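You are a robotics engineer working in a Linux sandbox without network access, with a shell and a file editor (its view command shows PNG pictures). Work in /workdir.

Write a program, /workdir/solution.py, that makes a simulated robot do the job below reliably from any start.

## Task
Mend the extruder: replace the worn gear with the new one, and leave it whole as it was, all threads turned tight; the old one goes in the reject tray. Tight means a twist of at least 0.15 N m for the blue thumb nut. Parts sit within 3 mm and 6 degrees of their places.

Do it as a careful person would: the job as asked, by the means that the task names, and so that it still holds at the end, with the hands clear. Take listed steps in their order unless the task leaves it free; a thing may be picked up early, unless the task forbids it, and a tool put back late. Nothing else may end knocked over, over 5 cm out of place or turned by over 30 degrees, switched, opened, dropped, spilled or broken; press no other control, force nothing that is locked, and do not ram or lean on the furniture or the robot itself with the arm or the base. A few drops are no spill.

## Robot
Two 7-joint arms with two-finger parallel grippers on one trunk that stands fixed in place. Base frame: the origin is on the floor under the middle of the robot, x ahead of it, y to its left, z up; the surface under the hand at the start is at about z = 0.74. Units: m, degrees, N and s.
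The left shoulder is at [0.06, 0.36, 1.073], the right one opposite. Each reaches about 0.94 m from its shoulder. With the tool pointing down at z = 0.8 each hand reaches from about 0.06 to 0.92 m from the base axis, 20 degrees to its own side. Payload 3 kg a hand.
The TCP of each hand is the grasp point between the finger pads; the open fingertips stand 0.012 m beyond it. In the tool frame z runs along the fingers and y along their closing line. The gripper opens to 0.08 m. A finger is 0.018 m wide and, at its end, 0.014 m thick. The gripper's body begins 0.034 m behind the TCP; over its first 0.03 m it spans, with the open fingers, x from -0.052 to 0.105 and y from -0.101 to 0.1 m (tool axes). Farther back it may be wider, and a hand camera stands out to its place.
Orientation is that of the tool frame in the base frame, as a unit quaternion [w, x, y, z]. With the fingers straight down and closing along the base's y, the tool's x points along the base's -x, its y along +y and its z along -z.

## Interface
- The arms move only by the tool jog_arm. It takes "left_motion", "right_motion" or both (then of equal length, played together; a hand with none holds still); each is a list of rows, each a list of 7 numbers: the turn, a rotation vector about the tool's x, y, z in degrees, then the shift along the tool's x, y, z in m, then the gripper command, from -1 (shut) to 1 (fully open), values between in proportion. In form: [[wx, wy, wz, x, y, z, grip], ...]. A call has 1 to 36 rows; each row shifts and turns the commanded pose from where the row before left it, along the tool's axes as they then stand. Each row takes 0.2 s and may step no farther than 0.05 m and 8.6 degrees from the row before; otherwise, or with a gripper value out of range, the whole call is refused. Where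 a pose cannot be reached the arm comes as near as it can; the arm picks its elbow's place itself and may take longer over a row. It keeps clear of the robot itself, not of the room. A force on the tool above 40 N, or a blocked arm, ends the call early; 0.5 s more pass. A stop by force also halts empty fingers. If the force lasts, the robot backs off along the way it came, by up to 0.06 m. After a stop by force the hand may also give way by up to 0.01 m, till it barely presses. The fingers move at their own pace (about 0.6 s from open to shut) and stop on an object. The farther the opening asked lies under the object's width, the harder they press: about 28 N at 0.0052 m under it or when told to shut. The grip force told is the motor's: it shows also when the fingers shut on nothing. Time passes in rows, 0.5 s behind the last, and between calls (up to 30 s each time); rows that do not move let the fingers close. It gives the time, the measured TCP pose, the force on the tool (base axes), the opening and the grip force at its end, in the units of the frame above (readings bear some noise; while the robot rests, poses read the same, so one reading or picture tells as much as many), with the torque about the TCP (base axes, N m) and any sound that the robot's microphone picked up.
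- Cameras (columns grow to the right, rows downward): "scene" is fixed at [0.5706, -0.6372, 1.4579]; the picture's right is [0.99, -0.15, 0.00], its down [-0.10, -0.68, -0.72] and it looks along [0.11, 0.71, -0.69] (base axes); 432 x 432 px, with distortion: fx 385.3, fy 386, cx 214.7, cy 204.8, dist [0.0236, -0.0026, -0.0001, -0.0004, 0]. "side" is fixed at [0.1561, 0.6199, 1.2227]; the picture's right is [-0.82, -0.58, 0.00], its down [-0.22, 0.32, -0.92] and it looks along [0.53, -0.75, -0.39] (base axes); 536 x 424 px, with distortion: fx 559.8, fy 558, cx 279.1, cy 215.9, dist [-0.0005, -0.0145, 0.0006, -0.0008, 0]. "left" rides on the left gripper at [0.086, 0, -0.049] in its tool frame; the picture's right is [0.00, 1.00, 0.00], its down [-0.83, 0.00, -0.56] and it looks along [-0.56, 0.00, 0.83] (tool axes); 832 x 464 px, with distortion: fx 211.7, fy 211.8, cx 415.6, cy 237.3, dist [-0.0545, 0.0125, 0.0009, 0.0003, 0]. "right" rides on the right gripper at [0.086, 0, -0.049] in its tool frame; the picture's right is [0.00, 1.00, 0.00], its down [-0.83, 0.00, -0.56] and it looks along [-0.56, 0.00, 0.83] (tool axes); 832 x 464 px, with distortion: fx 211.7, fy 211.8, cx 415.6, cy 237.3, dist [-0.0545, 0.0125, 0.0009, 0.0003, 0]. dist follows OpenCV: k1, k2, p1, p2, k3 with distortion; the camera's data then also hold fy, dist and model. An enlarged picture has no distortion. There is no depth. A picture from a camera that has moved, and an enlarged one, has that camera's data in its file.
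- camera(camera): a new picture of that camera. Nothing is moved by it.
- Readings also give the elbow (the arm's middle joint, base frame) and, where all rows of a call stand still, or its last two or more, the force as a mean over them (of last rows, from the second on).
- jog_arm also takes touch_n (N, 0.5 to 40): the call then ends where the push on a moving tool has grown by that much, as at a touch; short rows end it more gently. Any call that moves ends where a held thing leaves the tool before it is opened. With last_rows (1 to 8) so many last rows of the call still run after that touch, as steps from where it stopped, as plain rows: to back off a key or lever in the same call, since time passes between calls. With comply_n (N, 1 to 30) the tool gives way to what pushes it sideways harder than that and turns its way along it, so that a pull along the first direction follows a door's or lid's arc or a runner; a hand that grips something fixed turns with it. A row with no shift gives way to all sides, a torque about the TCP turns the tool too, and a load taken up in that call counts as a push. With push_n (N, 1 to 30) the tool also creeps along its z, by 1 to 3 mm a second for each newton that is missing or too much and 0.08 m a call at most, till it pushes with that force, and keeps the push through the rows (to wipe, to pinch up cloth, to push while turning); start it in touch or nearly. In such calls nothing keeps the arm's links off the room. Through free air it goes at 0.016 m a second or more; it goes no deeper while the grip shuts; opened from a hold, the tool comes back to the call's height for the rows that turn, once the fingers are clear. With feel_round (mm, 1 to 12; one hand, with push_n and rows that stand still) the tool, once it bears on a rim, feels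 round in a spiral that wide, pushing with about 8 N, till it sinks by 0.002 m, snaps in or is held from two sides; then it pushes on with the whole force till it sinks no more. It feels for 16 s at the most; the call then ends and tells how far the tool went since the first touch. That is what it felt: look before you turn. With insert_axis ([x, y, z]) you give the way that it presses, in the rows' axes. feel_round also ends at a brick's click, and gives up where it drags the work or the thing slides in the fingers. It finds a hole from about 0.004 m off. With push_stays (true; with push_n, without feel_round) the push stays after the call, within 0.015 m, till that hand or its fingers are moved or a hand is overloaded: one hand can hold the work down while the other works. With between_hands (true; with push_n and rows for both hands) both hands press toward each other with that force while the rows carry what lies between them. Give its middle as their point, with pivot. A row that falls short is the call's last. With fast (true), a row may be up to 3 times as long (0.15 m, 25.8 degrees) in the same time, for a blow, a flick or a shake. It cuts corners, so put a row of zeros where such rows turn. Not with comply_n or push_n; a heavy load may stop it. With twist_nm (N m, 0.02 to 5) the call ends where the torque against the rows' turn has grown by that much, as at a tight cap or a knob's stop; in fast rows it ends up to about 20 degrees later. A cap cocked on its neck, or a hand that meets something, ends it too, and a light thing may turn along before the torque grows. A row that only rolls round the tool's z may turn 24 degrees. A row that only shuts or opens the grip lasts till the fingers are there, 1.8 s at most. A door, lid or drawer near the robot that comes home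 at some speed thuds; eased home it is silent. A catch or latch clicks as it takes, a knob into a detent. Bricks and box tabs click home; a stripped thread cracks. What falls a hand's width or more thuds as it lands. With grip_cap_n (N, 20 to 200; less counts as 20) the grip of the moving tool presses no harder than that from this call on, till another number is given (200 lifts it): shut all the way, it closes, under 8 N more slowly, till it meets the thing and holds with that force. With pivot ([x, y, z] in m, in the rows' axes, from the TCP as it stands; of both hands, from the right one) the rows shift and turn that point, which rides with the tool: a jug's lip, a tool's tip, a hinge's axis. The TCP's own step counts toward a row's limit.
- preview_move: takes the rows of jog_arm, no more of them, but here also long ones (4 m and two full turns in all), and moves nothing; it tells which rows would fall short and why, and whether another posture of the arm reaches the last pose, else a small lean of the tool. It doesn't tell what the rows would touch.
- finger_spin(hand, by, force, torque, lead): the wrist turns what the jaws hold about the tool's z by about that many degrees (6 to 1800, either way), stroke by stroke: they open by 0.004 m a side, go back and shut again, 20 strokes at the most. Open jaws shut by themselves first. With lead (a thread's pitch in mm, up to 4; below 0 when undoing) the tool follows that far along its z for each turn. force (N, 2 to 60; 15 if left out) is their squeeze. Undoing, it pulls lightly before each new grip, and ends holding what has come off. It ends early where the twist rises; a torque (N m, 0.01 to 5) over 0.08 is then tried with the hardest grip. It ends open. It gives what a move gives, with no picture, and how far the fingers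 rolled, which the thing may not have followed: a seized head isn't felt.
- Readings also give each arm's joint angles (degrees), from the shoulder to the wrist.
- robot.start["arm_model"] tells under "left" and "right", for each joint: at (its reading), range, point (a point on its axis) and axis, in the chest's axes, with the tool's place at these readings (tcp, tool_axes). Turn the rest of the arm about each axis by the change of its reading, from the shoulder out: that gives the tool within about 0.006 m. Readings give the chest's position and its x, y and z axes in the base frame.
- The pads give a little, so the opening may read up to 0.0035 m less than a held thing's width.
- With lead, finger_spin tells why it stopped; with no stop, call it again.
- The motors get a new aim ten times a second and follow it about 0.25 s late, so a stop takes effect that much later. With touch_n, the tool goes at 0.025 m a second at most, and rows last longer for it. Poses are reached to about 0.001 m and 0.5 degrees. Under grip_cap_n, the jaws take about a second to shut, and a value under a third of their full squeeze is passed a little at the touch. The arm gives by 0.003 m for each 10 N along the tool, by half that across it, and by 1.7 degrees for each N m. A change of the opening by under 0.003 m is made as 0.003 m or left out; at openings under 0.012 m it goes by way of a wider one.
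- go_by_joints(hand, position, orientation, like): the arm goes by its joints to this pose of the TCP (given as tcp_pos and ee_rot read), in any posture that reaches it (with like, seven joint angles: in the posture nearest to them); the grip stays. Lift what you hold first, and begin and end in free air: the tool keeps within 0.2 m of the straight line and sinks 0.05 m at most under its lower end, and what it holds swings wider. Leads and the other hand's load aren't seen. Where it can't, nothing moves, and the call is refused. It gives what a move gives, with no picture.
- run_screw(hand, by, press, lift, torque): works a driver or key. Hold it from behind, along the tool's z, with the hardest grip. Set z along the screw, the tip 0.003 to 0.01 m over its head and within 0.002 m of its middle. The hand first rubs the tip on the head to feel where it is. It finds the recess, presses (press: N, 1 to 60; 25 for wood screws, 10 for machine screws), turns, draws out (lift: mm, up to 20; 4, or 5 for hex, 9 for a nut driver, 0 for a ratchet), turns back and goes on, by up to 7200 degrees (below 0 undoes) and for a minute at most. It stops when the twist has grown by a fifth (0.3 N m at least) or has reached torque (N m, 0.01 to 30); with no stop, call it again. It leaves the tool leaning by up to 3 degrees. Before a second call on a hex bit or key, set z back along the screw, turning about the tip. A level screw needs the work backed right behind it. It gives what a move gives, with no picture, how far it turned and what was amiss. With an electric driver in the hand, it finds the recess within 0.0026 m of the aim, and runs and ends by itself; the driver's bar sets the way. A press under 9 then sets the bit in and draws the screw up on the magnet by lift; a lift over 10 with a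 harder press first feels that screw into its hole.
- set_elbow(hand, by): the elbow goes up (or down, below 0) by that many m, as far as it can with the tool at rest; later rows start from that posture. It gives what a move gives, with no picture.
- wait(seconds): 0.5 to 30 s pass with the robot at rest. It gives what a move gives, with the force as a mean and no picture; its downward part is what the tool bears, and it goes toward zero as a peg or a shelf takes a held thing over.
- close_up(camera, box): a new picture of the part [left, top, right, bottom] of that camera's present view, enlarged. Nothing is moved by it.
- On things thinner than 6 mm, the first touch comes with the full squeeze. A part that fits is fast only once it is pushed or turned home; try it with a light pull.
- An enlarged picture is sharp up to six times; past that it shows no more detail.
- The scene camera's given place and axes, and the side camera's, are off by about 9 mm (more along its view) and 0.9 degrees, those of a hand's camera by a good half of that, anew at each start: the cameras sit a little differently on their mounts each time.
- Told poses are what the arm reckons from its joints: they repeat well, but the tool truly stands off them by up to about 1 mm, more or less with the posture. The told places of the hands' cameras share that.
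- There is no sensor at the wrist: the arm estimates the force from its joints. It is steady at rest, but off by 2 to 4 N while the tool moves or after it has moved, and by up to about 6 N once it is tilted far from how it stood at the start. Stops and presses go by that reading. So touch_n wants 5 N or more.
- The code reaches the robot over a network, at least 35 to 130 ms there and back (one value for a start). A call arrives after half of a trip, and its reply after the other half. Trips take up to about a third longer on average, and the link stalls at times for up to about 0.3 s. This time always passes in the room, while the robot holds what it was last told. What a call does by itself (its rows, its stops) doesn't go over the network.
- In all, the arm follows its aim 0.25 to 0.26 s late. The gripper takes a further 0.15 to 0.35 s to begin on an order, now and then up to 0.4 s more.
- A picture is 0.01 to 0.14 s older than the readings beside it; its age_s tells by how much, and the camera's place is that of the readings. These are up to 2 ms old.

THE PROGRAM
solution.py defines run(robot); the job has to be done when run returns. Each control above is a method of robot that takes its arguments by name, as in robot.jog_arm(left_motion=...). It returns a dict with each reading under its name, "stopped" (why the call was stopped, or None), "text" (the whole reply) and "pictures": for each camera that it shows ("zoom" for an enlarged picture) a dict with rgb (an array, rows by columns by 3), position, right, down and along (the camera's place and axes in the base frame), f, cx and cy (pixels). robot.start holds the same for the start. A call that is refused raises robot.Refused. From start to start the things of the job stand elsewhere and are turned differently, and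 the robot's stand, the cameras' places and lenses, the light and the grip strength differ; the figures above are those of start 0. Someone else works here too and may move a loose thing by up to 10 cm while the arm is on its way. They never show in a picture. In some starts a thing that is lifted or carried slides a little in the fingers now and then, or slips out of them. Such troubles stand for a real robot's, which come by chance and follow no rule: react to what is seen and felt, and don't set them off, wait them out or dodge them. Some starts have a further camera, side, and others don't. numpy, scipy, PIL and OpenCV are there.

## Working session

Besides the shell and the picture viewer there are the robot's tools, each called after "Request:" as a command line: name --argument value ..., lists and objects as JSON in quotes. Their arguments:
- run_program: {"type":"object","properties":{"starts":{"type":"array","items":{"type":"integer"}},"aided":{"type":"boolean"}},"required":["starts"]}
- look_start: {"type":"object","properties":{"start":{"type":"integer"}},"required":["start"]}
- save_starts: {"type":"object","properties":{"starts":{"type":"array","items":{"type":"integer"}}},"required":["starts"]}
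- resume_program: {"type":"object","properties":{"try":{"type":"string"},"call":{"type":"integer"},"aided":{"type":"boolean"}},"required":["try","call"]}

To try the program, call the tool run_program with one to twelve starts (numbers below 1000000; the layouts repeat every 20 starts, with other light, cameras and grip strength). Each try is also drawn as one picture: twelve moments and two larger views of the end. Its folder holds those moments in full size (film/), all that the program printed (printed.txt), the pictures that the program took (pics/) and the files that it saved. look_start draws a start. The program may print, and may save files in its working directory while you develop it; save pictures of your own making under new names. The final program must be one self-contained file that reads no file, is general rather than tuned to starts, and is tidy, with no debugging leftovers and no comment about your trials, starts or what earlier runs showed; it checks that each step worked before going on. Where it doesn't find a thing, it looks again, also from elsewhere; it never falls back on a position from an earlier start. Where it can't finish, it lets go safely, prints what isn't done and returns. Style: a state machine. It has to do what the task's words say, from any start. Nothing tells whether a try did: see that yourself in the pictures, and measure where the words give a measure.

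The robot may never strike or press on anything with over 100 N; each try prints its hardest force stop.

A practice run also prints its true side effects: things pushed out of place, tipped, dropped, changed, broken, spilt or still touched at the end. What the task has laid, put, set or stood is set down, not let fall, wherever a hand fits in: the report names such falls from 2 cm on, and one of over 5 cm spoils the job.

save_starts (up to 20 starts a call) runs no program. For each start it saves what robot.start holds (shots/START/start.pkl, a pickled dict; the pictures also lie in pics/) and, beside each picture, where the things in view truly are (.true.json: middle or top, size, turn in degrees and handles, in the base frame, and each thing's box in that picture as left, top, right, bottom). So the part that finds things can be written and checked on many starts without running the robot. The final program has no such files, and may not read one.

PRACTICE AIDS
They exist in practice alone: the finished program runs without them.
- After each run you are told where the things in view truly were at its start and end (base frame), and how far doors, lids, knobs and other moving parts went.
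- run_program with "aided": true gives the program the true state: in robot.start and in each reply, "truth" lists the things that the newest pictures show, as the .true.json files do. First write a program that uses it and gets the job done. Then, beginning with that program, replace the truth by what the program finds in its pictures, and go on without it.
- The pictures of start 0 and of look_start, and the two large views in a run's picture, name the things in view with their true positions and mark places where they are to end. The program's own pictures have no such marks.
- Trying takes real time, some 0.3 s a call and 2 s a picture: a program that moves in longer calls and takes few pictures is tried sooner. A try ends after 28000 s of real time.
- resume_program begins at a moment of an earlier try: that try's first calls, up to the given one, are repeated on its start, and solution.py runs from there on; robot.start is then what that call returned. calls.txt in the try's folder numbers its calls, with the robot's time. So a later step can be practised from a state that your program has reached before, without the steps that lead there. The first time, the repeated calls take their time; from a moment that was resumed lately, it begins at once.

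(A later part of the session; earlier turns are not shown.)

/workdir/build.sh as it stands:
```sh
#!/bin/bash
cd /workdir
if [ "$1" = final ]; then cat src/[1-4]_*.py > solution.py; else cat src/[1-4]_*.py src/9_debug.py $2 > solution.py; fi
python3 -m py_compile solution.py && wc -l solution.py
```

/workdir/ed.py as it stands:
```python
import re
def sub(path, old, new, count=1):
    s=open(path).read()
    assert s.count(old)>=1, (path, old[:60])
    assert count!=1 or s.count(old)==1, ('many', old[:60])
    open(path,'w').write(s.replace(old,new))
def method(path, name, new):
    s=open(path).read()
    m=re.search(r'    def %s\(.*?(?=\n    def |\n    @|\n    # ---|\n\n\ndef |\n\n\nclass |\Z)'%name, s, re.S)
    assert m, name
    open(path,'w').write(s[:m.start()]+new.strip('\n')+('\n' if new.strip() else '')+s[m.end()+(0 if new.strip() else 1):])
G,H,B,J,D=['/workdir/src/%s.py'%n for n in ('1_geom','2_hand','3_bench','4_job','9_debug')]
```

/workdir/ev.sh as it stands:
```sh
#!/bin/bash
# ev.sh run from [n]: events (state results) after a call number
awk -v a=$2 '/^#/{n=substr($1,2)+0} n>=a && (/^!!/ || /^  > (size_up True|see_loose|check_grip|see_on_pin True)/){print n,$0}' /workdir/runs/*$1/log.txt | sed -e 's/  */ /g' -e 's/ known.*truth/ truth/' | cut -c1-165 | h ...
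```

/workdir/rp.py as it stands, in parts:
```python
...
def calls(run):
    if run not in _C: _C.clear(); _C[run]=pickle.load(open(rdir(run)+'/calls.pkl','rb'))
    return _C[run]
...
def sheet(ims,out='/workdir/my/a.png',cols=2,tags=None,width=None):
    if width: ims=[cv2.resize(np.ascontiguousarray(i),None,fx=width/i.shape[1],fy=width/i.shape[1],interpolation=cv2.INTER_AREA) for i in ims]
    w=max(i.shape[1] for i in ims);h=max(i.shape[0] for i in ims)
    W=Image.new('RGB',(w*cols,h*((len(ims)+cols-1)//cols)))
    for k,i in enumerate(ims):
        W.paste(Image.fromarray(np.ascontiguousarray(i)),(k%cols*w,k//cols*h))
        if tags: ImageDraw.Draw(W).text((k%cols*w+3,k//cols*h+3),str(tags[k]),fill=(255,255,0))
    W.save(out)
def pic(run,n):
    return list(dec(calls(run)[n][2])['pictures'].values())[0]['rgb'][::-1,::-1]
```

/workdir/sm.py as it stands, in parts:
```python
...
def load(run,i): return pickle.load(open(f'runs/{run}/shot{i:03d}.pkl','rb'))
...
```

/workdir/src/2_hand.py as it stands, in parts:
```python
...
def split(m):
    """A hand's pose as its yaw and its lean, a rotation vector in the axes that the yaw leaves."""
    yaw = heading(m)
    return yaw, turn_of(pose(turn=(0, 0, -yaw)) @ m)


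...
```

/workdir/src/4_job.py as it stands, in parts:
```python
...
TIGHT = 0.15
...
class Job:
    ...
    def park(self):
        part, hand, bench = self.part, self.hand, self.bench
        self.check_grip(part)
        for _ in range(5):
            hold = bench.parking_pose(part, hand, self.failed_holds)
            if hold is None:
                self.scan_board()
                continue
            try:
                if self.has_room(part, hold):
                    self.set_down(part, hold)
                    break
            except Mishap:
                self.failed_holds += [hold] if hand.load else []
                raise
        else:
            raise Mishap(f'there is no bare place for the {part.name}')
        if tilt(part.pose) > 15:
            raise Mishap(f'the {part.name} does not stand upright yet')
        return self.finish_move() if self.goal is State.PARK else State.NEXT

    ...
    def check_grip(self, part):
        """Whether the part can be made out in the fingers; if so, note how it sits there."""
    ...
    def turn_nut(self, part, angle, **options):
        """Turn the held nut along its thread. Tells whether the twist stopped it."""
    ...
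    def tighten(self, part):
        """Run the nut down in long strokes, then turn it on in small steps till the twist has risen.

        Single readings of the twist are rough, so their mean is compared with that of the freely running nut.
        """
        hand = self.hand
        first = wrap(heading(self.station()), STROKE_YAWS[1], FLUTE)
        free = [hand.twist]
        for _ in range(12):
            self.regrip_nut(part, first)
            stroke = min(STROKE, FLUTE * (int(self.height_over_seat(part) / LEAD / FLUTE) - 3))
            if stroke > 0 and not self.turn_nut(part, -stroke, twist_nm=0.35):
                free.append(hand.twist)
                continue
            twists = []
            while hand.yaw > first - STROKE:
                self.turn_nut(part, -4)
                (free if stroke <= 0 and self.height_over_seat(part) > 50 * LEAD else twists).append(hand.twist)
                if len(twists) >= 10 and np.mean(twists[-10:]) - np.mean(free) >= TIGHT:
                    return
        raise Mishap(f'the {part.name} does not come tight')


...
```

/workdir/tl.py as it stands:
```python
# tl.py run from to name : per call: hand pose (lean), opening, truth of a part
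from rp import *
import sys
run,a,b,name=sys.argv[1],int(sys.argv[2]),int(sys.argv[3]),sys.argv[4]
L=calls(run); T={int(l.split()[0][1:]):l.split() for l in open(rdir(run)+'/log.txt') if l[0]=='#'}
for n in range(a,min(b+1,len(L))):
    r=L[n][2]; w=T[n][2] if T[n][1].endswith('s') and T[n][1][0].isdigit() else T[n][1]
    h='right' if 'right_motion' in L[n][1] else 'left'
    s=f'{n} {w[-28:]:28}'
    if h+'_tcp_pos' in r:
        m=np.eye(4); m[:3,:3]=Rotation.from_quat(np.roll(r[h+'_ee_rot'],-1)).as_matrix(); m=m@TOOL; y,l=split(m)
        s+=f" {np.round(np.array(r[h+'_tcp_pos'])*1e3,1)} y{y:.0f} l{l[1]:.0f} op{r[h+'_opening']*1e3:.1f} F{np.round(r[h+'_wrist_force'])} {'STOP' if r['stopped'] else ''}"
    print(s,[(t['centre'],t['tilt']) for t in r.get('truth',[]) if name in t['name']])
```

```bash
cd /workdir; cat u4.py; python3 u4.py 022 | cut -c1-200; ls runs/022_start52; cat runs/022_start52/printed.txt | tail -5
```

```text
# final nut angles: forward angle from first touch (mod 360), per nut; 126 = 0.15 Nm
import pickle,glob,sys,numpy as np
for d in sorted(glob.glob('runs/'+sys.argv[1]+'_*')):
    L=pickle.load(open(d+'/calls.pkl','rb'))
    T={int(l.split()[0][1:]):l.split() for l in open(d+'/log.txt') if l[0]=='#'}
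    out=[];cur=None
    for n in range(1,len(L)):
        w=T[n][2] if len(T[n])>2 else ''; r=L[n][2]
        if 'left_moment' not in r or not ('start_thread' in w or 'tighten' in w or 'regrip_nut' in w or 'turn_nut' in w) or 'unscrew' in w: continue
        c=[t for t in r.get('truth',[]) if 'nut' in t['name']]; p=np.array(r['left_tcp_pos'])
        b=[t for t in r.get('truth',[]) if 'body' in t['name'] ] or [t for t in r.get('truth',[]) if 'cover' in t['name'] ]
        if not c or not b: continue
        t=min(c,key=lambda t:np.linalg.norm(np.array(t['centre'])-p)); y=t['yaw']-b[0]['yaw']
        if w.endswith('start_thread/feel'): cur=dict(y0=y,n=n,k=0); out.append(cur)
        if cur is not None and 'tighten' in w: cur['a']=(cur['y0']-y)%360; cur['z']=t['centre'][2]; cur['k']+= w.endswith('turn_nut'); cur['f']=r['left_finger_force']
    print(d[5:],[(o['n'],round(o['y0']),round(o.get('a',-1)),o.get('z'),o['k'],o.get('f')) for o in out])
022_start52 [(319, -34, 139, 0.841, 40, 38.0), (450, 15, 143, 0.841, 45, 38.3)]
022_start53 [(306, -30, 141, 0.841, 47, 31.7), (400, -25, 138, 0.841, 45, 32.2)]
022_start54 [(314, -30, 141, 0.84, 47, 33.8), (409, -30, 135, 0.841, 45, 34.6)]
022_start55 [(336, -28, 134, 0.842, 45, 32.2), (482, 197, 139, 0.84, 89, 31.9)]
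022_start56 [(316, -30, 144, 0.841, 48, 44.6), (407, -27, 148, 0.84, 49, 45.1)]
022_start57 [(322, 196, 129, 0.842, 40, 31.2), (414, -29, 141, 0.84, 48, 31.0)]
022_start58 [(307, -30, 135, 0.841, 45, 33.0), (401, -29, 133, 0.841, 40, 33.0)]
022_start59 [(348, -29, 143, 0.841, 50, 31.0), (442, -12, 142, 0.841, 44, 30.5)]
022_start60 [(373, -25, 141, 0.84, 46, 36.2), (465, -29, 142, 0.841, 48, 36.0)]
022_start61 [(326, -29, 145, 0.841, 79, 27.4), (453, -20, 137, 0.841, 44, 27.9)]
022_start62 [(310, -27, 207, 0.841, 63, 37.0), (419, -29, 142, 0.841, 48, 37.2)]
022_start63 [(328, -15, 140, 0.841, 43, 38.8), (417, -24, 140, 0.841, 49, 39.2)]
calls.pkl
calls.txt
film
film.png
log.txt
pics
printed.txt
snaps.pkl
solution.py
PARK: there is no bare place for the cover
FIT: the thumb nut slipped from the fingers
Done: the new gear is in, the extruder is whole and the worn gear is in the reject tray.
```

```bash
cd /workdir && grep -n -B28 "no bare place" runs/022_start52/log.txt | grep -v " sup " | sed -e 's/  */ /g' -e 's/ j7.*//' | cut -c1-150; grep -A24 "no bare place" runs/022_start52/log.txt | grep -v " sup " | sed -e 's/  */ /g' -e 's/ j7.*//' | cut -c1-150
```

```text
359-#153 269s close_on/approach/feel l [634.6, -0.5, 840.2] y-90.2
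360-#154 270s close_on/reach/go l [634.8, -0.5, 839.1] y-90.2
361-#155 271s close_on/reach/go l [633.8, 0.1, 840.5] y-90.2
362-#156 272s close_on/reach/go l [634.0, -0.9, 839.0] y-89.8
363-#157 273s close_on/close_on/grip l [634.0, -0.8, 839.0] y-89.8
364-#158 275s take_off/lift/feel l [633.8, -0.5, 888.3] y-89.8
365-== park cover attempts 0
366-#159 park/check_grip/look close_up [342, 199, 489, 399]
371- > check_grip True cover err [-0.2 -1.4 0.8] yaw -90.2/-90.0 tilt 0.3/1 at [0.634, 0.001, 0.879] local [-0.1 -0.1 0.5] [-0.3 0.1 -0.4]
372-#160 278s has_room/travel/go l [545.9, 233.9, 888.4] y-89.8
373-#161 park/has_room/look close_up [428, 100, 586, 303]
374-#162 280s has_room/travel/go l [629.9, 233.3, 888.5] y-89.8
375-#163 282s has_room/travel/go l [545.6, 252.4, 888.9] y-89.4
376-#164 park/has_room/look close_up [427, 101, 586, 304]
377-#165 284s has_room/travel/go l [630.8, 251.2, 888.0] y-90.0
378-#166 285s has_room/travel/go l [544.7, 269.5, 888.3] y-89.5
379-#167 park/has_room/look close_up [428, 100, 587, 303]
380-#168 287s has_room/travel/go l [629.8, 270.0, 888.1] y-89.5
381-#169 288s has_room/travel/go l [557.6, 282.5, 889.2] y-90.0
382-#170 park/has_room/look close_up [427, 100, 585, 303]
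383-#171 290s has_room/travel/go l [642.7, 281.4, 888.0] y-89.5
384-#172 292s has_room/travel/go l [568.9, 282.8, 888.4] y-89.9
385-#173 park/has_room/look close_up [428, 100, 586, 303]
386-#174 294s has_room/travel/go l [653.8, 281.8, 887.3] y-89.5
387:!! park Mishap there is no bare place for the cover
!! park Mishap there is no bare place for the cover
== recover cover attempts 1
== park cover attempts 1
#175 park/check_grip/look close_up [344, 199, 489, 399]
 > check_grip True cover err [-0.2 -1.1 1.1] yaw -89.5/-90.0 tilt 0.5/0 at [0.654, 0.283, 0.874] local [-0.2 -0. -3.2] [-0.3 0.2 0. ]
#176 295s travel/rise/go l [654.4, 281.7, 892.3] y-89.5
#177 296s has_room/travel/go l [581.0, 281.7, 892.1] y-90.0
#178 park/has_room/look close_up [429, 99, 584, 301]
#179 298s has_room/travel/go l [665.8, 281.8, 892.1] y-89.6
#180 303s set_down/approach/feel l [667.0, 281.9, 777.1] y-90.0
#181 306s park/set_down/feel l [666.0, 281.6, 765.3] y-90.0
#182 307s set_down/let_go/grip l [665.9, 281.7, 765.4] y-89.7
#183 308s set_down/rise/go l [666.1, 281.6, 809.5] y-89.7
#184 set_down/see_loose/look close_up [347, 140, 486, 351]
 > see_loose True cover err [ 1. -1.6 0.9] yaw -89.5/-90.0 tilt 0.0/0 at [0.665, 0.283, 0.752]
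== take_off bearing attempts 0
#185 311s travel/rise/go l [665.5, 281.8, 887.9] y-89.7
#186 314s take_off/travel/go l [634.5, 0.8, 903.2] y-90.0
#187 take_off/find_extruder/look close_up [347, 123, 486, 308]
```

```bash
cd /workdir && cat > u7.py <<'EOF'
# twist against true nut angle while tightening
import pickle,glob,sys,numpy as np,cv2
im=np.full((520,1000,3),255,np.uint8); cols=[(0,0,255),(0,160,0),(255,0,0),(200,0,200),(0,150,200),(0,0,0)]
for k,a in enumerate(sys.argv[1:]):
    run,n0=a.split(':'); d='runs/'+run
    L=pickle.load(open(d+'/calls.pkl','rb'))
    T={int(l.split()[0][1:]):l.split() for l in open(d+'/log.txt') if l[0]=='#'}
    out=[];y0=None
    for n in range(int(n0),len(L)):
        w=T[n][2]; r=L[n][2]
        if 'let_go' in w: break
        c=[t for t in r.get('truth',[]) if 'nut' in t['name']]; p=np.array(r['left_tcp_pos'])
        b=[t for t in r.get('truth',[]) if 'body' in t['name'] ] or [t for t in r.get('truth',[]) if 'cover' in t['name'] ]
        t=min(c,key=lambda t:np.linalg.norm(np.array(t['centre'])-p)); y=t['yaw']-b[0]['yaw']
        if y0 is None: y0=y; acc=0; last=y
        acc+=(last-y+30)%360-30; last=y
        yaw=[x for x in T[n] if x[0]=='y' and x[1] in '-0123456789'][0]
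        out.append((n,w.split('/')[-1][:4],yaw,acc,r['left_moment'][2],b[0]['yaw']))
    print(a,' '.join(f'{o[2][1:-2]}:{o[3]:.0f}:{o[4]:.2f}'+('*' if o[1]!='turn' else '') for o in out if o[3]>1750 or o[4]>0.15), 'body',out[0][5],out[-1][5])
EOF
python3 u7.py 022_start57:322 022_start62:310 022_start56:407
```

```text
022_start57:322 178:1320:0.19 179:1800:-0.04 59:1800:0.03* 58:1800:0.03* 58:1800:-0.05* 59:1800:0.01* 59:1800:0.11* 55:1804:0.18 51:1808:0.21 47:1812:0.14 43:1816:0.19 39:1819:0.08 35:1823:0.06 31:1827:0.06 27:1831:0.06 23:1835:-0.01 19:1839:-0.06 15:1843:-0.01 11:1846:-0.03 7:1850:-0.05 3:1854:0.07 -0:1858:0.10 -4:1862:0.14 -8:1866:0.15 -12:1870:0.13 -16:1874:-0.04 -20:1878:0.03 -24:1882:0.13 -29:1886:0.17 -32:1890:-0.04 -36:1894:-0.01 -40:1898:0.08 -44:1902:0.07 -48:1906:0.12 -52:1910:0.34 -56:1914:0.13 -60:1918:0.39 -64:1922:0.30 -68:1925:0.30 -72:1929:0.34 body -91.0 -93.0
022_start62:310 179:1789:-0.05 59:1789:-0.22* 59:1789:-0.20* 59:1789:-0.28* 59:1787:-0.24* 55:1791:-0.21 51:1795:-0.27 47:1799:-0.13 43:1803:-0.20 39:1807:-0.07 35:1811:-0.17 31:1815:0.03 27:1819:-0.31 23:1823:-0.22 19:1827:-0.29 15:1831:-0.14 11:1835:0.00 7:1839:-0.17 3:1843:-0.31 -0:1847:-0.14 -4:1851:-0.06 -8:1855:-0.09 -12:1859:-0.10 -16:1863:-0.02 -20:1867:-0.09 -24:1871:-0.21 -28:1875:0.00 -32:1879:-0.20 -36:1883:-0.20 -40:1887:-0.24 -44:1891:-0.18 -48:1895:-0.14 -52:1899:-0.15 -56:1903:0.06 -60:1907:-0.17 -64:1911:-0.13 -68:1915:-0.12 -72:1919:-0.31 -76:1923:-0.16 -80:1927:-0.15 -84:1931:-0.17 -88:1935:-0.18 -92:1939:-0.22 -96:1943:-0.13 -100:1947:-0.05 -104:1951:-0.18 -108:1955:-0.19 -112:1959:0.00 -116:1964:-0.06 -120:1968:-0.07 -124:1972:-0.08 -128:1976:-0.10 -132:1980:-0.16 -136:1984:0.09 -140:1987:-0.08 -144:1991:0.09 -148:1995:-0.06 -152:1998:-0.15 -155:2001:0.13 -160:2005:-0.07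 -163:2007:0.29 body -90.0 -90.0
022_start56:407 179:1794:0.01 60:1794:-0.02* 60:1793:0.00* 56:1797:0.02 52:1802:0.01 48:1805:-0.11 44:1809:-0.04 40:1813:-0.05 36:1817:0.00 32:1821:-0.04 28:1825:-0.05 24:1829:0.03 20:1833:-0.10 16:1836:0.02 12:1840:0.12 8:1844:-0.03 4:1848:-0.13 0:1852:-0.13 -3:1856:-0.20 -8:1860:-0.15 -11:1864:-0.02 -15:1868:-0.01 -19:1872:-0.07 -23:1875:-0.04 -27:1879:0.06 -31:1883:0.00 -35:1887:0.08 -40:1891:0.01 -44:1895:-0.01 -48:1899:0.04 -52:1902:0.01 -55:1906:0.10 -59:1910:0.03 -63:1914:0.03 -67:1917:0.09 -71:1921:0.01 -75:1924:0.09 -79:1928:-0.01 -83:1931:0.08 -87:1934:0.19 -91:1937:0.21 -95:1940:0.19 -99:1943:0.21 -103:1946:0.32 -107:1948:0.33 body -90.0 -91.0
```

```bash
cd /workdir && cat > u8.py <<'EOF'
# mean twist against true nut angle over many nuts
import pickle,glob,sys,numpy as np
S=[]
for d in sorted(sum([glob.glob('runs/'+p+'_*') for p in sys.argv[1:]],[])):
    try: L=pickle.load(open(d+'/calls.pkl','rb'))
    except Exception: continue
    T={int(l.split()[0][1:]):l.split() for l in open(d+'/log.txt') if l[0]=='#'}
    cur=None
    for n in range(1,len(L)):
        w=T[n][2] if len(T[n])>2 else ''; r=L[n][2]
        if 'left_moment' not in r or not ('start_thread' in w or 'tighten' in w) or 'truth' not in r: continue
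        c=[t for t in r.get('truth',[]) if 'nut' in t['name']]; p=np.array(r['left_tcp_pos'])
        b=[t for t in r.get('truth',[]) if 'body' in t['name'] ] or [t for t in r.get('truth',[]) if 'cover' in t['name'] ]
        if not c or not b: continue
        t=min(c,key=lambda t:np.linalg.norm(np.array(t['centre'])-p)); y=t['yaw']-b[0]['yaw']
        if w.endswith('start_thread/feel'): cur=dict(run=d[5:],n=n,last=y,acc=0,rows=[]); S.append(cur)
        if cur is None: continue
        cur['acc']+=(cur['last']-y+30)%360-30; cur['last']=y
        if w.endswith('turn_nut'): cur['rows'].append((cur['acc'],r['left_moment'][2],b[0]['yaw'],r['left_joint angles'][6],r['left_finger_force']))
pickle.dump(S,open('my/nuts.pkl','wb'))
EOF
python3 u8.py 015 016 017 018 020 021 022; cat > u9.py <<'EOF'
import pickle,numpy as np
S=[s for s in pickle.load(open('my/nuts.pkl','rb')) if len(s['rows'])>20]
E=np.array([s['rows'][-1][0] for s in S]); print(len(S),np.sort(E).astype(int).tolist())
A=[]
for s in S:
    a=np.array(s['rows'])
    if 1915<a[-1,0]<1965:
        f=a[(a[:,0]<1890)&(a[:,0]>1790),1].mean(); A+=[(x[0],x[1]-f,x[2]-a[a[:,0]<1890][-1,2]) for x in a]
A=np.array(A)
for lo in range(1880,1960,4):
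    m=(A[:,0]>=lo)&(A[:,0]<lo+4)
    if m.any(): print(lo+2-1800,m.sum(),'%.3f sd %.3f body %.1f'%(A[m,1].mean(),A[m,1].std(),A[m,2].mean()))
EOF
python3 u9.py
```

```text
71 [1929, 1933, 1933, 1934, 1934, 1934, 1935, 1935, 1935, 1936, 1936, 1936, 1936, 1936, 1937, 1937, 1937, 1937, 1937, 1937, 1937, 1937, 1937, 1937, 1938, 1938, 1938, 1938, 1938, 1938, 1938, 1938, 1939, 1939, 1939, 1939, 1940, 1940, 1940, 1940, 1940, 1941, 1941, 1941, 1941, 1941, 1941, 1941, 1941, 1941, 1941, 1942, 1942, 1942, 1942, 1942, 1942, 1942, 1942, 1943, 1943, 1943, 1944, 1944, 1944, 1944, 1945, 1946, 1948, 2007, 2299]
82 69 -0.005 sd 0.085 body 0.0
86 73 0.003 sd 0.078 body 0.0
90 68 0.006 sd 0.085 body 0.0
94 70 -0.003 sd 0.082 body 0.0
98 70 0.003 sd 0.076 body 0.0
102 69 0.024 sd 0.079 body 0.0
106 69 0.023 sd 0.096 body 0.0
110 70 0.031 sd 0.085 body 0.1
114 72 0.042 sd 0.086 body 0.0
118 75 0.087 sd 0.084 body 0.0
122 82 0.101 sd 0.091 body 0.0
126 89 0.145 sd 0.097 body -0.1
130 95 0.189 sd 0.099 body -0.1
134 105 0.220 sd 0.092 body -0.2
138 85 0.253 sd 0.096 body -0.2
142 95 0.200 sd 0.130 body -0.3
146 31 0.198 sd 0.133 body -0.5
150 1 0.363 sd 0.000 body 0.0
```

```bash
cd /workdir && python3 - <<'EOF'
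from ed import *
sub(J,'''                if len(twists) >= 10 and np.mean(twists[-10:]) - np.mean(free) >= TIGHT:
                    return
''','''                if len(twists) >= 10 and np.mean(twists[-10:]) - np.mean(free) >= TIGHT:
                    self.turn_nut(part, -5)  # for a margin
                    return
''')
sub(J,'''        self.check_grip(part)
        for _ in range(5):
            hold = bench.parking_pose''','''        for _ in range(5):
            self.check_grip(part)
            hold = bench.parking_pose''')
EOF
./build.sh; python3 u5.py | sed -n '/unscrew/,$p' >/dev/null; grep -h "comes_up" runs/022_*/log.txt | wc -l; python3 - <<'EOF'
import glob,re,numpy as np,collections
C=collections.Counter()
for d in sorted(glob.glob('/workdir/runs/022*')):
    P=[]
    for l in open(d+'/log.txt'):
        m=re.match(r'#(\d+) (\d+)s (\S+) (\w) \[(.*?)\] y(\S+) j7 (\S+) F \[(.*?)\]',l)
        if m: P.append((m[3],float(m[5].split(',')[2]),float(m[8].split(',')[2])))
    i=1
    while i<len(P):
        if 'comes_up' in P[i][0]:
            k=i
            while 'comes_up' in P[k][0]: k+=1
            C[P[i][0].split('/')[0],k-i,P[k][0].split('/')[-2]]+=1
            if k-i==3 or k-i==2 and 'lift' in P[k][0]: print(d[-7:],P[i][0][:8],[(round(p[1]-P[i-1][1],1),p[2]) for p in P[i:k]],P[k][0])
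            i=k
        i+=1
print(C)
EOF
```

```text
1894 solution.py
186
start55 unscrew/ [(1.6, -1.5), (5.9, -2.0)] take_off/lift/feel
start57 unscrew/ [(2.1, -1.1), (4.9, -1.0)] take_off/lift/feel
start62 unscrew/ [(1.4, -1.7), (5.2, -1.2)] take_off/lift/feel
start63 unscrew/ [(1.4, -0.2), (4.5, -1.7)] take_off/lift/feel
Counter({('unscrew', 2, 'unscrew'): 43, ('start_thread', 2, 'tighten'): 24, ('unscrew', 1, 'lift'): 20, ('press_home', 2, 'let_go'): 12, ('unscrew', 2, 'lift'): 4})
```

Request:
run_program --starts '[64,65,66,67,68,69,70,71,72,73,74,75]' --aided true

```text
start 64: the program ran to its end; ended at 836 s after 517 calls; force stops 0; side effects: none; picture: runs/023_start64/film.png
truly, at the start (base frame, m): new gear middle [0.434, 0.259, 0.756], turned 34.0 degrees; extruder cover middle [0.485, 0.1, 0.83], turned -90.0 degrees; blue thumb nut middle [0.485, 0.146, 0.841], turned -90.0 degrees; blue thumb nut middle [0.485, 0.054, 0.841], turned -90.0 degrees; feed wheel middle [0.485, 0.1, 0.848], turned -90.0 degrees; worn gear middle [0.485, 0.1, 0.81], turned -90.0 degrees; scrap top [0.415, -0.14, 0.752], turned -90.0 degrees; extruder body middle [0.485, 0.1, 0.799], turned -90.0 degrees; extruder parts board middle [0.485, 0.1, 0.748], turned -90.0 degrees; reject tray middle [0.415, -0.14, 0.76], turned -90.0 degrees; extruder leaflet middle [0.812, 0.063, 0.873], turned -94.0 degrees
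truly, at the end (base frame, m): new gear middle [0.484, 0.098, 0.81], turned 32.0 degrees; extruder cover middle [0.483, 0.098, 0.83], turned -91.0 degrees; blue thumb nut middle [0.484, 0.144, 0.841], turned 112.0 degrees; blue thumb nut middle [0.483, 0.052, 0.841], turned 111.0 degrees; feed wheel middle [0.484, 0.098, 0.848], turned -91.0 degrees; worn gear middle [0.416, -0.141, 0.76], turned -89.0 degrees; scrap top [0.415, -0.14, 0.752], turned -90.0 degrees; yellow cloth middle [0.659, -0.53, 0.761], its own corners [[0.602, -0.594, 0.741], [0.577, -0.527, 0.741], [0.732, -0.539, 0.741], [0.708, -0.645, 0.742]], 24% lying open; reject tray middle [0.415, -0.14, 0.76], turned -90.0 degrees; extruder body middle [0.484, 0.098, 0.799], turned -91.0 degrees
Done: the new gear is in, the extruder is whole and the worn gear is in the reject tray.

start 65: the program ran to its end; ended at 878 s after 570 calls; force stops 0; side effects: none; picture: runs/023_start65/film.png
truly, at the start (base frame, m): new gear middle [0.59, 0.284, 0.756], turned 14.0 degrees; extruder cover middle [0.685, 0.1, 0.83], turned -90.0 degrees; blue thumb nut middle [0.685, 0.146, 0.841], turned -90.0 degrees; blue thumb nut middle [0.685, 0.054, 0.841], turned -90.0 degrees; feed wheel middle [0.685, 0.1, 0.848], turned -90.0 degrees; worn gear middle [0.685, 0.1, 0.81], turned -90.0 degrees; scrap top [0.615, -0.14, 0.752], turned -90.0 degrees; reject tray middle [0.615, -0.14, 0.76], turned -90.0 degrees; extruder body middle [0.685, 0.1, 0.799], turned -90.0 degrees; extruder parts board middle [0.685, 0.1, 0.748], turned -90.0 degrees
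truly, at the end (base frame, m): new gear middle [0.684, 0.101, 0.81], turned 49.0 degrees; extruder cover middle [0.684, 0.102, 0.83], turned -91.0 degrees; blue thumb nut middle [0.684, 0.148, 0.841], turned 104.0 degrees; blue thumb nut middle [0.683, 0.056, 0.841], turned 98.0 degrees; feed wheel middle [0.684, 0.102, 0.848], turned -91.0 degrees; worn gear middle [0.616, -0.14, 0.76], turned -90.0 degrees; scrap top [0.615, -0.14, 0.752], turned -90.0 degrees
PICK_UP: the new gear is not where it was
FIT: the new gear sits badly in the fingers and is taken up anew
Done: the new gear is in, the extruder is whole and the worn gear is in the reject tray.

start 66: the program ran to its end; ended at 795 s after 523 calls; force stops 0; side effects: none; picture: runs/023_start66/film.png
truly, at the start (base frame, m): new gear middle [0.637, 0.267, 0.756], turned 135.0 degrees; extruder cover middle [0.635, 0.05, 0.83], turned -90.0 degrees; blue thumb nut middle [0.635, 0.096, 0.841], turned -90.0 degrees; blue thumb nut middle [0.635, 0.004, 0.841], turned -90.0 degrees; feed wheel middle [0.635, 0.05, 0.848], turned -90.0 degrees; worn gear middle [0.635, 0.05, 0.81], turned -90.0 degrees; scrap top [0.565, -0.19, 0.752], turned -90.0 degrees; reject tray middle [0.565, -0.19, 0.76], turned -90.0 degrees; extruder body middle [0.635, 0.05, 0.799], turned -90.0 degrees; extruder parts board middle [0.635, 0.05, 0.748], turned -90.0 degrees
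truly, at the end (base frame, m): new gear middle [0.635, 0.052, 0.81], turned 75.0 degrees; extruder cover middle [0.635, 0.051, 0.83], turned -91.0 degrees; blue thumb nut middle [0.635, 0.098, 0.841], turned 98.0 degrees; blue thumb nut middle [0.633, 0.006, 0.841], turned 109.0 degrees; feed wheel middle [0.634, 0.052, 0.848], turned -91.0 degrees; worn gear middle [0.566, -0.191, 0.76], turned -91.0 degrees; scrap top [0.566, -0.19, 0.752], turned -90.0 degrees; reject tray middle [0.566, -0.19, 0.76], turned -90.0 degrees
Done: the new gear is in, the extruder is whole and the worn gear is in the reject tray.

start 67: the program ran to its end; ended at 885 s after 568 calls; force stops 0; side effects: none; picture: runs/023_start67/film.png
truly, at the start (base frame, m): new gear middle [0.579, 0.307, 0.756], turned -80.0 degrees; ball bearing middle [0.685, 0.05, 0.821], turned -90.0 degrees; extruder cover middle [0.685, 0.05, 0.83], turned -90.0 degrees; blue thumb nut middle [0.685, 0.096, 0.841], turned -90.0 degrees; blue thumb nut middle [0.685, 0.004, 0.841], turned -90.0 degrees; feed wheel middle [0.685, 0.05, 0.848], turned -90.0 degrees; worn gear middle [0.685, 0.05, 0.81], turned -90.0 degrees; scrap top [0.615, -0.19, 0.752], turned -90.0 degrees; reject tray middle [0.615, -0.19, 0.76], turned -90.0 degrees; extruder body middle [0.685, 0.05, 0.799], turned -90.0 degrees; extruder parts board middle [0.685, 0.05, 0.748], turned -90.0 degrees
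truly, at the end (base frame, m): new gear middle [0.686, 0.05, 0.81], turned -58.0 degrees; ball bearing middle [0.686, 0.05, 0.821], turned -94.0 degrees; extruder cover middle [0.686, 0.05, 0.83], turned -92.0 degrees; blue thumb nut middle [0.687, 0.096, 0.841], turned 99.0 degrees; blue thumb nut middle [0.684, 0.004, 0.841], turned 103.0 degrees; feed wheel middle [0.685, 0.05, 0.848], turned -92.0 degrees; worn gear middle [0.615, -0.19, 0.76], turned -90.0 degrees; scrap top [0.616, -0.19, 0.752], turned -90.0 degrees; reject tray middle [0.616, -0.19, 0.76], turned -90.0 degrees
PICK_UP: the fingers did not close on the new gear
FIT: the new gear sits badly in the fingers and is taken up anew
Done: the new gear is in, the extruder is whole and the worn gear is in the reject tray.

start 68: the program ran to its end; ended at 859 s after 560 calls; force stops 0; side effects: none; picture: runs/023_start68/film.png
truly, at the start (base frame, m): new gear middle [0.47, 0.343, 0.756], turned 92.0 degrees; extruder cover middle [0.485, 0.1, 0.83], turned -90.0 degrees; blue thumb nut middle [0.485, 0.146, 0.841], turned -90.0 degrees; blue thumb nut middle [0.485, 0.054, 0.841], turned -90.0 degrees; feed wheel middle [0.485, 0.1, 0.848], turned -90.0 degrees; worn gear middle [0.485, 0.1, 0.81], turned -90.0 degrees; scrap top [0.468, -0.035, 0.752], turned -163.0 degrees; reject tray middle [0.468, -0.035, 0.76], turned -163.0 degrees; extruder body middle [0.485, 0.1, 0.799], turned -90.0 degrees; extruder parts board middle [0.485, 0.1, 0.748], turned -90.0 degrees; extruder leaflet middle [0.804, 0.042, 0.873], turned -81.0 degrees
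truly, at the end (base frame, m): new gear middle [0.484, 0.102, 0.81], turned 89.0 degrees; extruder cover middle [0.485, 0.101, 0.83], turned -93.0 degrees; blue thumb nut middle [0.486, 0.148, 0.841], turned 109.0 degrees; blue thumb nut middle [0.482, 0.056, 0.841], turned 97.0 degrees; feed wheel middle [0.484, 0.102, 0.848], turned -93.0 degrees; worn gear middle [0.469, -0.035, 0.76], turned -89.0 degrees; scrap top [0.468, -0.035, 0.752], turned -163.0 degrees; yellow cloth middle [0.659, -0.53, 0.761], its own corners [[0.602, -0.594, 0.741], [0.577, -0.527, 0.741], [0.732, -0.539, 0.741], [0.708, -0.645, 0.742]], 24% lying open; extruder body middle [0.484, 0.102, 0.799], turned -93.0 degrees
PICK_UP: the thumb nut is not where it was
Done: the new gear is in, the extruder is whole and the worn gear is in the reject tray.

start 69: the program ran to its end; ended at 842 s after 524 calls; force stops 0; side effects: none; picture: runs/023_start69/film.png
truly, at the start (base frame, m): new gear middle [0.546, 0.339, 0.756], turned -22.0 degrees; extruder cover middle [0.535, 0.15, 0.83], turned -90.0 degrees; blue thumb nut middle [0.535, 0.196, 0.841], turned -90.0 degrees; blue thumb nut middle [0.535, 0.104, 0.841], turned -90.0 degrees; feed wheel middle [0.535, 0.15, 0.848], turned -90.0 degrees; worn gear middle [0.535, 0.15, 0.81], turned -90.0 degrees; scrap top [0.465, -0.09, 0.752], turned -90.0 degrees; extruder body middle [0.535, 0.15, 0.799], turned -90.0 degrees; extruder parts board middle [0.535, 0.15, 0.748], turned -90.0 degrees; extruder leaflet middle [0.862, 0.082, 0.873], turned -91.0 degrees; reject tray middle [0.465, -0.09, 0.76], turned -90.0 degrees
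truly, at the end (base frame, m): new gear middle [0.534, 0.15, 0.81], turned 34.0 degrees; extruder cover middle [0.534, 0.15, 0.83], turned -92.0 degrees; blue thumb nut middle [0.535, 0.196, 0.841], turned 100.0 degrees; blue thumb nut middle [0.533, 0.105, 0.841], turned 99.0 degrees; feed wheel middle [0.534, 0.15, 0.848], turned -92.0 degrees; worn gear middle [0.466, -0.092, 0.76], turned -91.0 degrees; scrap top [0.465, -0.09, 0.752], turned -90.0 degrees; extruder body middle [0.534, 0.151, 0.799], turned -92.0 degrees; yellow cloth middle [0.709, -0.481, 0.761], its own corners [[0.652, -0.545, 0.741], [0.627, -0.478, 0.741], [0.782, -0.49, 0.741], [0.758, -0.595, 0.742]], 24% lying open; extruder parts board middle [0.535, 0.15, 0.748], turned -90.0 degrees
Done: the new gear is in, the extruder is whole and the worn gear is in the reject tray.

start 70: the program ran to its end; ended at 881 s after 557 calls; force stops 0; side effects: none; picture: runs/023_start70/film.png
truly, at the start (base frame, m): new gear middle [0.621, 0.334, 0.756], turned -155.0 degrees; extruder cover middle [0.585, 0.15, 0.83], turned -90.0 degrees; blue thumb nut middle [0.585, 0.196, 0.841], turned -90.0 degrees; blue thumb nut middle [0.585, 0.104, 0.841], turned -90.0 degrees; feed wheel middle [0.585, 0.15, 0.848], turned -90.0 degrees; worn gear middle [0.585, 0.15, 0.81], turned -90.0 degrees; scrap top [0.515, -0.09, 0.752], turned -90.0 degrees; reject tray middle [0.515, -0.09, 0.76], turned -90.0 degrees; extruder body middle [0.585, 0.15, 0.799], turned -90.0 degrees; extruder parts board middle [0.585, 0.15, 0.748], turned -90.0 degrees
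truly, at the end (base frame, m): new gear middle [0.585, 0.153, 0.81], turned -153.0 degrees; extruder cover middle [0.586, 0.152, 0.83], turned -91.0 degrees; blue thumb nut middle [0.585, 0.199, 0.841], turned 67.0 degrees; blue thumb nut middle [0.584, 0.107, 0.841], turned 94.0 degrees; feed wheel middle [0.585, 0.153, 0.848], turned -90.0 degrees; worn gear middle [0.517, -0.09, 0.76], turned -93.0 degrees; scrap top [0.516, -0.091, 0.752], turned -90.0 degrees; extruder body middle [0.585, 0.153, 0.799], turned -91.0 degrees
PARK: the thumb nut slipped from the fingers
Done: the new gear is in, the extruder is whole and the worn gear is in the reject tray.

start 71: the program ran to its end; ended at 823 s after 537 calls; force stops 0; side effects: none; picture: runs/023_start71/film.png
truly, at the start (base frame, m): new gear middle [0.539, 0.295, 0.756], turned -132.0 degrees; extruder cover middle [0.585, 0.1, 0.83], turned -90.0 degrees; blue thumb nut middle [0.585, 0.146, 0.841], turned -90.0 degrees; blue thumb nut middle [0.585, 0.054, 0.841], turned -90.0 degrees; feed wheel middle [0.585, 0.1, 0.848], turned -90.0 degrees; worn gear middle [0.585, 0.1, 0.81], turned -90.0 degrees; scrap top [0.515, -0.14, 0.752], turned -90.0 degrees; reject tray middle [0.515, -0.14, 0.76], turned -90.0 degrees; extruder body middle [0.585, 0.1, 0.799], turned -90.0 degrees; extruder parts board middle [0.585, 0.1, 0.748], turned -90.0 degrees
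truly, at the end (base frame, m): new gear middle [0.584, 0.099, 0.81], turned -101.0 degrees; extruder cover middle [0.584, 0.1, 0.83], turned -90.0 degrees; blue thumb nut middle [0.584, 0.145, 0.841], turned 99.0 degrees; blue thumb nut middle [0.584, 0.053, 0.841], turned 98.0 degrees; feed wheel middle [0.584, 0.099, 0.848], turned -90.0 degrees; worn gear middle [0.515, -0.143, 0.76], turned -89.0 degrees; scrap top [0.515, -0.14, 0.752], turned -90.0 degrees; reject tray middle [0.515, -0.14, 0.76], turned -90.0 degrees
Done: the new gear is in, the extruder is whole and the worn gear is in the reject tray.

start 72: the program ran to its end; ended at 975 s after 477 calls; force stops 0; side effects: none; picture: runs/023_start72/film.png
truly, at the start (base frame, m): new gear middle [0.672, 0.179, 0.756], turned 93.0 degrees; extruder cover middle [0.635, 0.0, 0.83], turned -90.0 degrees; blue thumb nut middle [0.635, 0.046, 0.841], turned -90.0 degrees; blue thumb nut middle [0.635, -0.046, 0.841], turned -90.0 degrees; feed wheel middle [0.635, 0.0, 0.848], turned -90.0 degrees; worn gear middle [0.635, 0.0, 0.81], turned -90.0 degrees; scrap top [0.565, -0.24, 0.752], turned -90.0 degrees; reject tray middle [0.565, -0.24, 0.76], turned -90.0 degrees; extruder body middle [0.635, 0.0, 0.799], turned -90.0 degrees; extruder parts board middle [0.635, 0.0, 0.748], turned -90.0 degrees
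truly, at the end (base frame, m): new gear middle [0.635, 0.002, 0.81], turned 70.0 degrees; ball bearing middle [0.635, 0.002, 0.821], turned -86.0 degrees; extruder cover middle [0.587, 0.04, 0.76], turned -90.0 degrees; blue thumb nut middle [0.594, 0.164, 0.755], turned -121.0 degrees; blue thumb nut middle [0.6, 0.129, 0.755], turned -97.0 degrees; feed wheel middle [0.684, 0.129, 0.755], turned -165.0 degrees; worn gear middle [0.566, -0.241, 0.76], turned -90.0 degrees; scrap top [0.565, -0.24, 0.752], turned -90.0 degrees; reject tray middle [0.565, -0.24, 0.76], turned -90.0 degrees
FIT: the cover slipped from the fingers
PICK_UP: the feed wheel is in the way and is moved first
PICK_UP: the feed wheel is not where it was
PICK_UP: the thumb nut is in the way and is moved first
PICK_UP: the thumb nut is in the way and is moved first
PICK_UP: the cover lies where the hand does not fit
PICK_UP: the cover lies where the hand does not fit
PICK_UP: the cover lies where the hand does not fit
PICK_UP: the cover lies where the hand does not fit
PICK_UP: the cover lies where the hand does not fit
PICK_UP: the cover lies where the hand does not fit
PICK_UP: the cover lies where the hand does not fit
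PICK_UP: the cover lies where the hand does not fit
PICK_UP: the cover lies where the hand does not fit
PICK_UP: the cover lies where the hand does not fit
Not done: the cover lies where the hand does not fit. Still to do: fit the cover, fit the thumb nut, fit the thumb nut, fit the feed wheel.

start 73: the program ran to its end; ended at 887 s after 567 calls; force stops 0; side effects: none; picture: runs/023_start73/film.png
truly, at the start (base frame, m): new gear middle [0.664, 0.392, 0.756], turned 124.0 degrees; extruder cover middle [0.635, 0.15, 0.83], turned -90.0 degrees; blue thumb nut middle [0.635, 0.196, 0.841], turned -90.0 degrees; blue thumb nut middle [0.635, 0.104, 0.841], turned -90.0 degrees; feed wheel middle [0.635, 0.15, 0.848], turned -90.0 degrees; worn gear middle [0.635, 0.15, 0.81], turned -90.0 degrees; scrap top [0.565, -0.09, 0.752], turned -90.0 degrees; reject tray middle [0.565, -0.09, 0.76], turned -90.0 degrees; extruder body middle [0.635, 0.15, 0.799], turned -90.0 degrees; extruder parts board middle [0.635, 0.15, 0.748], turned -90.0 degrees
truly, at the end (base frame, m): new gear middle [0.636, 0.153, 0.81], turned 123.0 degrees; extruder cover middle [0.637, 0.153, 0.83], turned -91.0 degrees; blue thumb nut middle [0.637, 0.199, 0.841], turned 95.0 degrees; blue thumb nut middle [0.635, 0.107, 0.841], turned 100.0 degrees; feed wheel middle [0.636, 0.153, 0.848], turned -99.0 degrees; worn gear middle [0.566, -0.092, 0.76], turned -91.0 degrees; scrap top [0.565, -0.09, 0.752], turned -90.0 degrees
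FIT: the thumb nut sits badly in the fingers and is taken up anew
PICK_UP: the feed wheel is not where it was
Done: the new gear is in, the extruder is whole and the worn gear is in the reject tray.

start 74: the program ran to its end; ended at 835 s after 555 calls; force stops 0; side effects: none; picture: runs/023_start74/film.png
truly, at the start (base frame, m): new gear middle [0.661, 0.264, 0.756], turned -45.0 degrees; extruder cover middle [0.685, 0.0, 0.83], turned -90.0 degrees; blue thumb nut middle [0.685, 0.046, 0.841], turned -90.0 degrees; blue thumb nut middle [0.685, -0.046, 0.841], turned -90.0 degrees; feed wheel middle [0.685, 0.0, 0.848], turned -90.0 degrees; worn gear middle [0.685, 0.0, 0.81], turned -90.0 degrees; scrap top [0.615, -0.24, 0.752], turned -90.0 degrees; reject tray middle [0.615, -0.24, 0.76], turned -90.0 degrees; extruder body middle [0.685, 0.0, 0.799], turned -90.0 degrees; extruder parts board middle [0.685, 0.0, 0.748], turned -90.0 degrees
truly, at the end (base frame, m): new gear middle [0.686, 0.0, 0.81], turned -46.0 degrees; extruder cover middle [0.686, 0.0, 0.83], turned -90.0 degrees; blue thumb nut middle [0.686, 0.046, 0.841], turned 101.0 degrees; blue thumb nut middle [0.685, -0.046, 0.841], turned 99.0 degrees; feed wheel middle [0.685, 0.0, 0.848], turned -90.0 degrees; worn gear middle [0.615, -0.243, 0.76], turned -90.0 degrees; scrap top [0.616, -0.24, 0.752], turned -90.0 degrees; reject tray middle [0.616, -0.24, 0.76], turned -90.0 degrees
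PICK_UP: the new gear is not where it was
Done: the new gear is in, the extruder is whole and the worn gear is in the reject tray.

start 75: the program ran to its end; ended at 870 s after 555 calls; force stops 0; side effects: none; picture: runs/023_start75/film.png
truly, at the start (base frame, m): new gear middle [0.641, 0.171, 0.756], turned -130.0 degrees; extruder cover middle [0.585, 0.0, 0.83], turned -90.0 degrees; blue thumb nut middle [0.585, 0.046, 0.841], turned -90.0 degrees; blue thumb nut middle [0.585, -0.046, 0.841], turned -90.0 degrees; feed wheel middle [0.585, 0.0, 0.848], turned -90.0 degrees; worn gear middle [0.585, 0.0, 0.81], turned -90.0 degrees; scrap top [0.515, -0.24, 0.752], turned -90.0 degrees; reject tray middle [0.515, -0.24, 0.76], turned -90.0 degrees; extruder body middle [0.585, 0.0, 0.799], turned -90.0 degrees; extruder parts board middle [0.585, 0.0, 0.748], turned -90.0 degrees; extruder leaflet middle [0.878, 0.089, 0.873], turned -86.0 degrees
truly, at the end (base frame, m): new gear middle [0.584, 0.0, 0.81], turned -132.0 degrees; extruder cover middle [0.584, 0.0, 0.83], turned -91.0 degrees; blue thumb nut middle [0.584, 0.046, 0.841], turned 99.0 degrees; blue thumb nut middle [0.583, -0.046, 0.841], turned 100.0 degrees; feed wheel middle [0.584, 0.0, 0.848], turned -91.0 degrees; worn gear middle [0.516, -0.241, 0.76], turned -92.0 degrees; scrap top [0.515, -0.24, 0.752], turned -90.0 degrees; reject tray middle [0.515, -0.24, 0.76], turned -90.0 degrees
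FIT: the feed wheel sits badly in the fingers and is taken up anew
Done: the new gear is in, the extruder is whole and the worn gear is in the reject tray.
```

```bash
cd /workdir; ./ev.sh 023_start72 240 16 | cut -c1-150; python3 tl.py 023_start72 290 304 cover | cut -c1-170 | sed -e 's/  */ /g'; ls runs/023_start72/film | head -20
```

```text
242 > check_grip True new gear err [ 0.2 -0.3 0.4] yaw -89.7/69.0 tilt 1.6/0 at [0.634, 0.004, 0.892] local [-0.5 0.1 1. ] [ 0. -1.4 -0. ]
251 > see_on_pin True new gear err [0.3 0. 0.5] yaw -89.6/70.0 tilt 0.0/0 at [0.635, 0.002, 0.81] seat [0. 0.2 0.1]
254 > see_loose True bearing err [-0.3 -0.1 1.1] yaw -89.2/-85.0 tilt 0.0/0 at [0.546, 0.195, 0.751]
264 > check_grip True bearing err [-0.1 -0.6 0.5] yaw -89.2/-85.0 tilt 0.3/1 at [0.636, 0.002, 0.894] local [0.6 0.1 0.7] [-0.2 0.4 -0. ]
274 > see_on_pin True bearing err [ 0.1 -0.4 1.2] yaw -89.6/-86.0 tilt 0.1/0 at [0.635, 0.002, 0.821] seat [0. 0.2 0.3]
277 > see_loose True cover err [ 0.5 -0.1 0.6] yaw -89.2/-89.0 tilt 0.0/0 at [0.629, 0.243, 0.752]
287 !! fit Mishap the cover slipped from the fingers
299 > size_up True cover err [ 0.7 -0.6 0.3] yaw 90.4/-90.0 tilt 28.4/28 at [0.587, 0.04, 0.76]
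302 > see_loose False feed wheel err [-86.9 38.4 0.1] yaw -74.4/-91.0 tilt 0.0/0 at [0.706, 0.09, 0.755]
302 !! pick_up Mishap the feed wheel is not where it was
311 > size_up True feed wheel err [ 0.7 -1. 0.2] yaw -1.0/-91.0 tilt 0.0/0 at [0.706, 0.09, 0.755]
314 > see_loose True feed wheel err [ 0.5 -0.3 0.3] yaw -1.0/-91.0 tilt 0.0/0 at [0.706, 0.09, 0.755]
319 > check_grip True feed wheel err [ 0.6 -0.2 1.1] yaw -0.7/-91.0 tilt 0.6/2 at [0.705, 0.09, 0.882] local [-0.7 0.1 0.9] [ 0.1 -0.6 0. ]
327 > see_loose True feed wheel err [ 0.7 -0.3 0.6] yaw -74.2/-165.0 tilt 0.0/0 at [0.684, 0.129, 0.755]
331 > see_loose True thumb nut err [-0.2 -0.5 0.5] yaw -89.5/-119.0 tilt 0.0/0 at [0.535, 0.127, 0.755]
339 > check_grip True thumb nut err [-0. -0.3 0.2] yaw -89.5/-118.0 tilt 0.5/0 at [0.535, 0.126, 0.883] local [0.4 0.1 0.5] [ 0. -1.1 -0. ]
290 le_as_main/_run_code/recover [575.6 5.4 903.3] y-89 l-0 op11.9 F[3. 1. 1.] [([0.587, 0.04, 0.76], 28)]
291 look_for/travel/go [635.1 1.6 903. ] y-89 l0 op79.9 F[3. 1. 1.] [([0.587, 0.04, 0.76], 28)]
292 look_for/find_extruder/look [([0.587, 0.04, 0.76], 28)]
293 look_for/see_on_pin/look [([0.587, 0.04, 0.76], 28)]
294 hover_over/travel/go [574.5 -14.4 958.1] y-90 l-0 op79.9 F[ 2. 2. -2.] [([0.587, 0.04, 0.76], 28)]
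295 spot/look_down_on/look [([0.587, 0.04, 0.76], 28)]
296 hover_over/travel/go [586.5 -21.9 902.9] y-90 l0 op79.9 F[0. 4. 2.] [([0.587, 0.04, 0.76], 28)]
297 size_up/view_of/look [([0.587, 0.04, 0.76], 28)]
298 hover_over/travel/go [585.7 109. 904. ] y-90 l0 op79.9 F[2. 2. 0.] [([0.587, 0.04, 0.76], 28)]
299 size_up/view_of/look [([0.587, 0.04, 0.76], 28)]
300 pick_up/travel/go [619.1 127.7 888.1] y-74 l0 op43.9 F[-0. 1. 0.] [([0.587, 0.04, 0.76], 28)]
301 pick_up/approach/feel [619.7 127.3 806.5] y-74 l0 op43.9 F[4. 1. 3.] [([0.587, 0.04, 0.76], 28)]
302 pick_up/see_loose/look [([0.587, 0.04, 0.76], 28)]
303 _run_code/recover/grip [619.7 127.4 806.7] y-74 l0 op56.1 F[3. 1. 3.] [([0.587, 0.04, 0.76], 28)]
304 recover/rise/go [619.3 127.8 902.8] y-74 l0 op56.1 F[2. 1. 1.] [([0.587, 0.04, 0.76], 28)]
00_0s.png
01_44s.png
02_83s.png
03_121s.png
04_171s.png
05_237s.png
06_294s.png
07_410s.png
08_571s.png
09_710s.png
10_850s.png
11_975s.png
```

```bash
cd /workdir && python3 tl.py 023_start72 278 289 cover | cut -c1-170 | sed -e 's/  */ /g'; python3 - <<'EOF'
from rp import *
sheet([pic('023_start72',n) for n in (292,297,299)],cols=3,width=380)
EOF
```

```text
278 close_on/approach/feel [629.6 242.7 782.5] y-89 l0 op49.6 F[3. 1. 1.] [([0.629, 0.243, 0.752], 0)]
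279 close_on/reach/go [629.4 243. 780.5] y-89 l0 op49.6 F[2. 2. 3.] [([0.629, 0.243, 0.752], 0)]
280 close_on/reach/go [629.2 243. 782. ] y-89 l-0 op49.6 F[1. 3. 3.] [([0.629, 0.243, 0.752], 0)]
281 close_on/approach/feel [629.1 243.1 762. ] y-89 l0 op49.6 F[1. 1. 4.] [([0.629, 0.243, 0.752], 0)]
282 close_on/reach/go [630.3 242.6 761.1] y-89 l0 op49.6 F[2. 4. 2.] [([0.629, 0.243, 0.752], 0)]
283 close_on/reach/go [629.2 243.1 761. ] y-89 l0 op49.6 F[4. 3. 3.] [([0.629, 0.243, 0.752], 0)]
284 close_on/reach/go [629.3 243.3 762. ] y-89 l0 op49.6 F[4. 1. 1.] [([0.629, 0.243, 0.752], 0)]
285 close_on/close_on/grip [629.4 243.1 761.9] y-89 l-0 op35.7 F[3. 2. 2.] [([0.629, 0.243, 0.752], 0)]
286 pick_up/lift/feel [629.5 243.4 889.8] y-89 l-0 op35.7 F[ 1. -0. 1.] [([0.629, 0.243, 0.88], 0)]
287 fit/travel/go [575.9 5.6 889.3] y-89 l-0 op0.0 F[3. 3. 0.] STOP [([0.587, 0.04, 0.76], 28)]
288 _run_code/recover/grip [575.7 5.4 889.4] y-89 l-0 op11.9 F[2. 3. 2.] [([0.587, 0.04, 0.76], 28)]
289 recover/rise/go [575.7 5.5 903.4] y-89 l-0 op11.9 F[3. 1. 1.] [([0.587, 0.04, 0.76], 28)]
```

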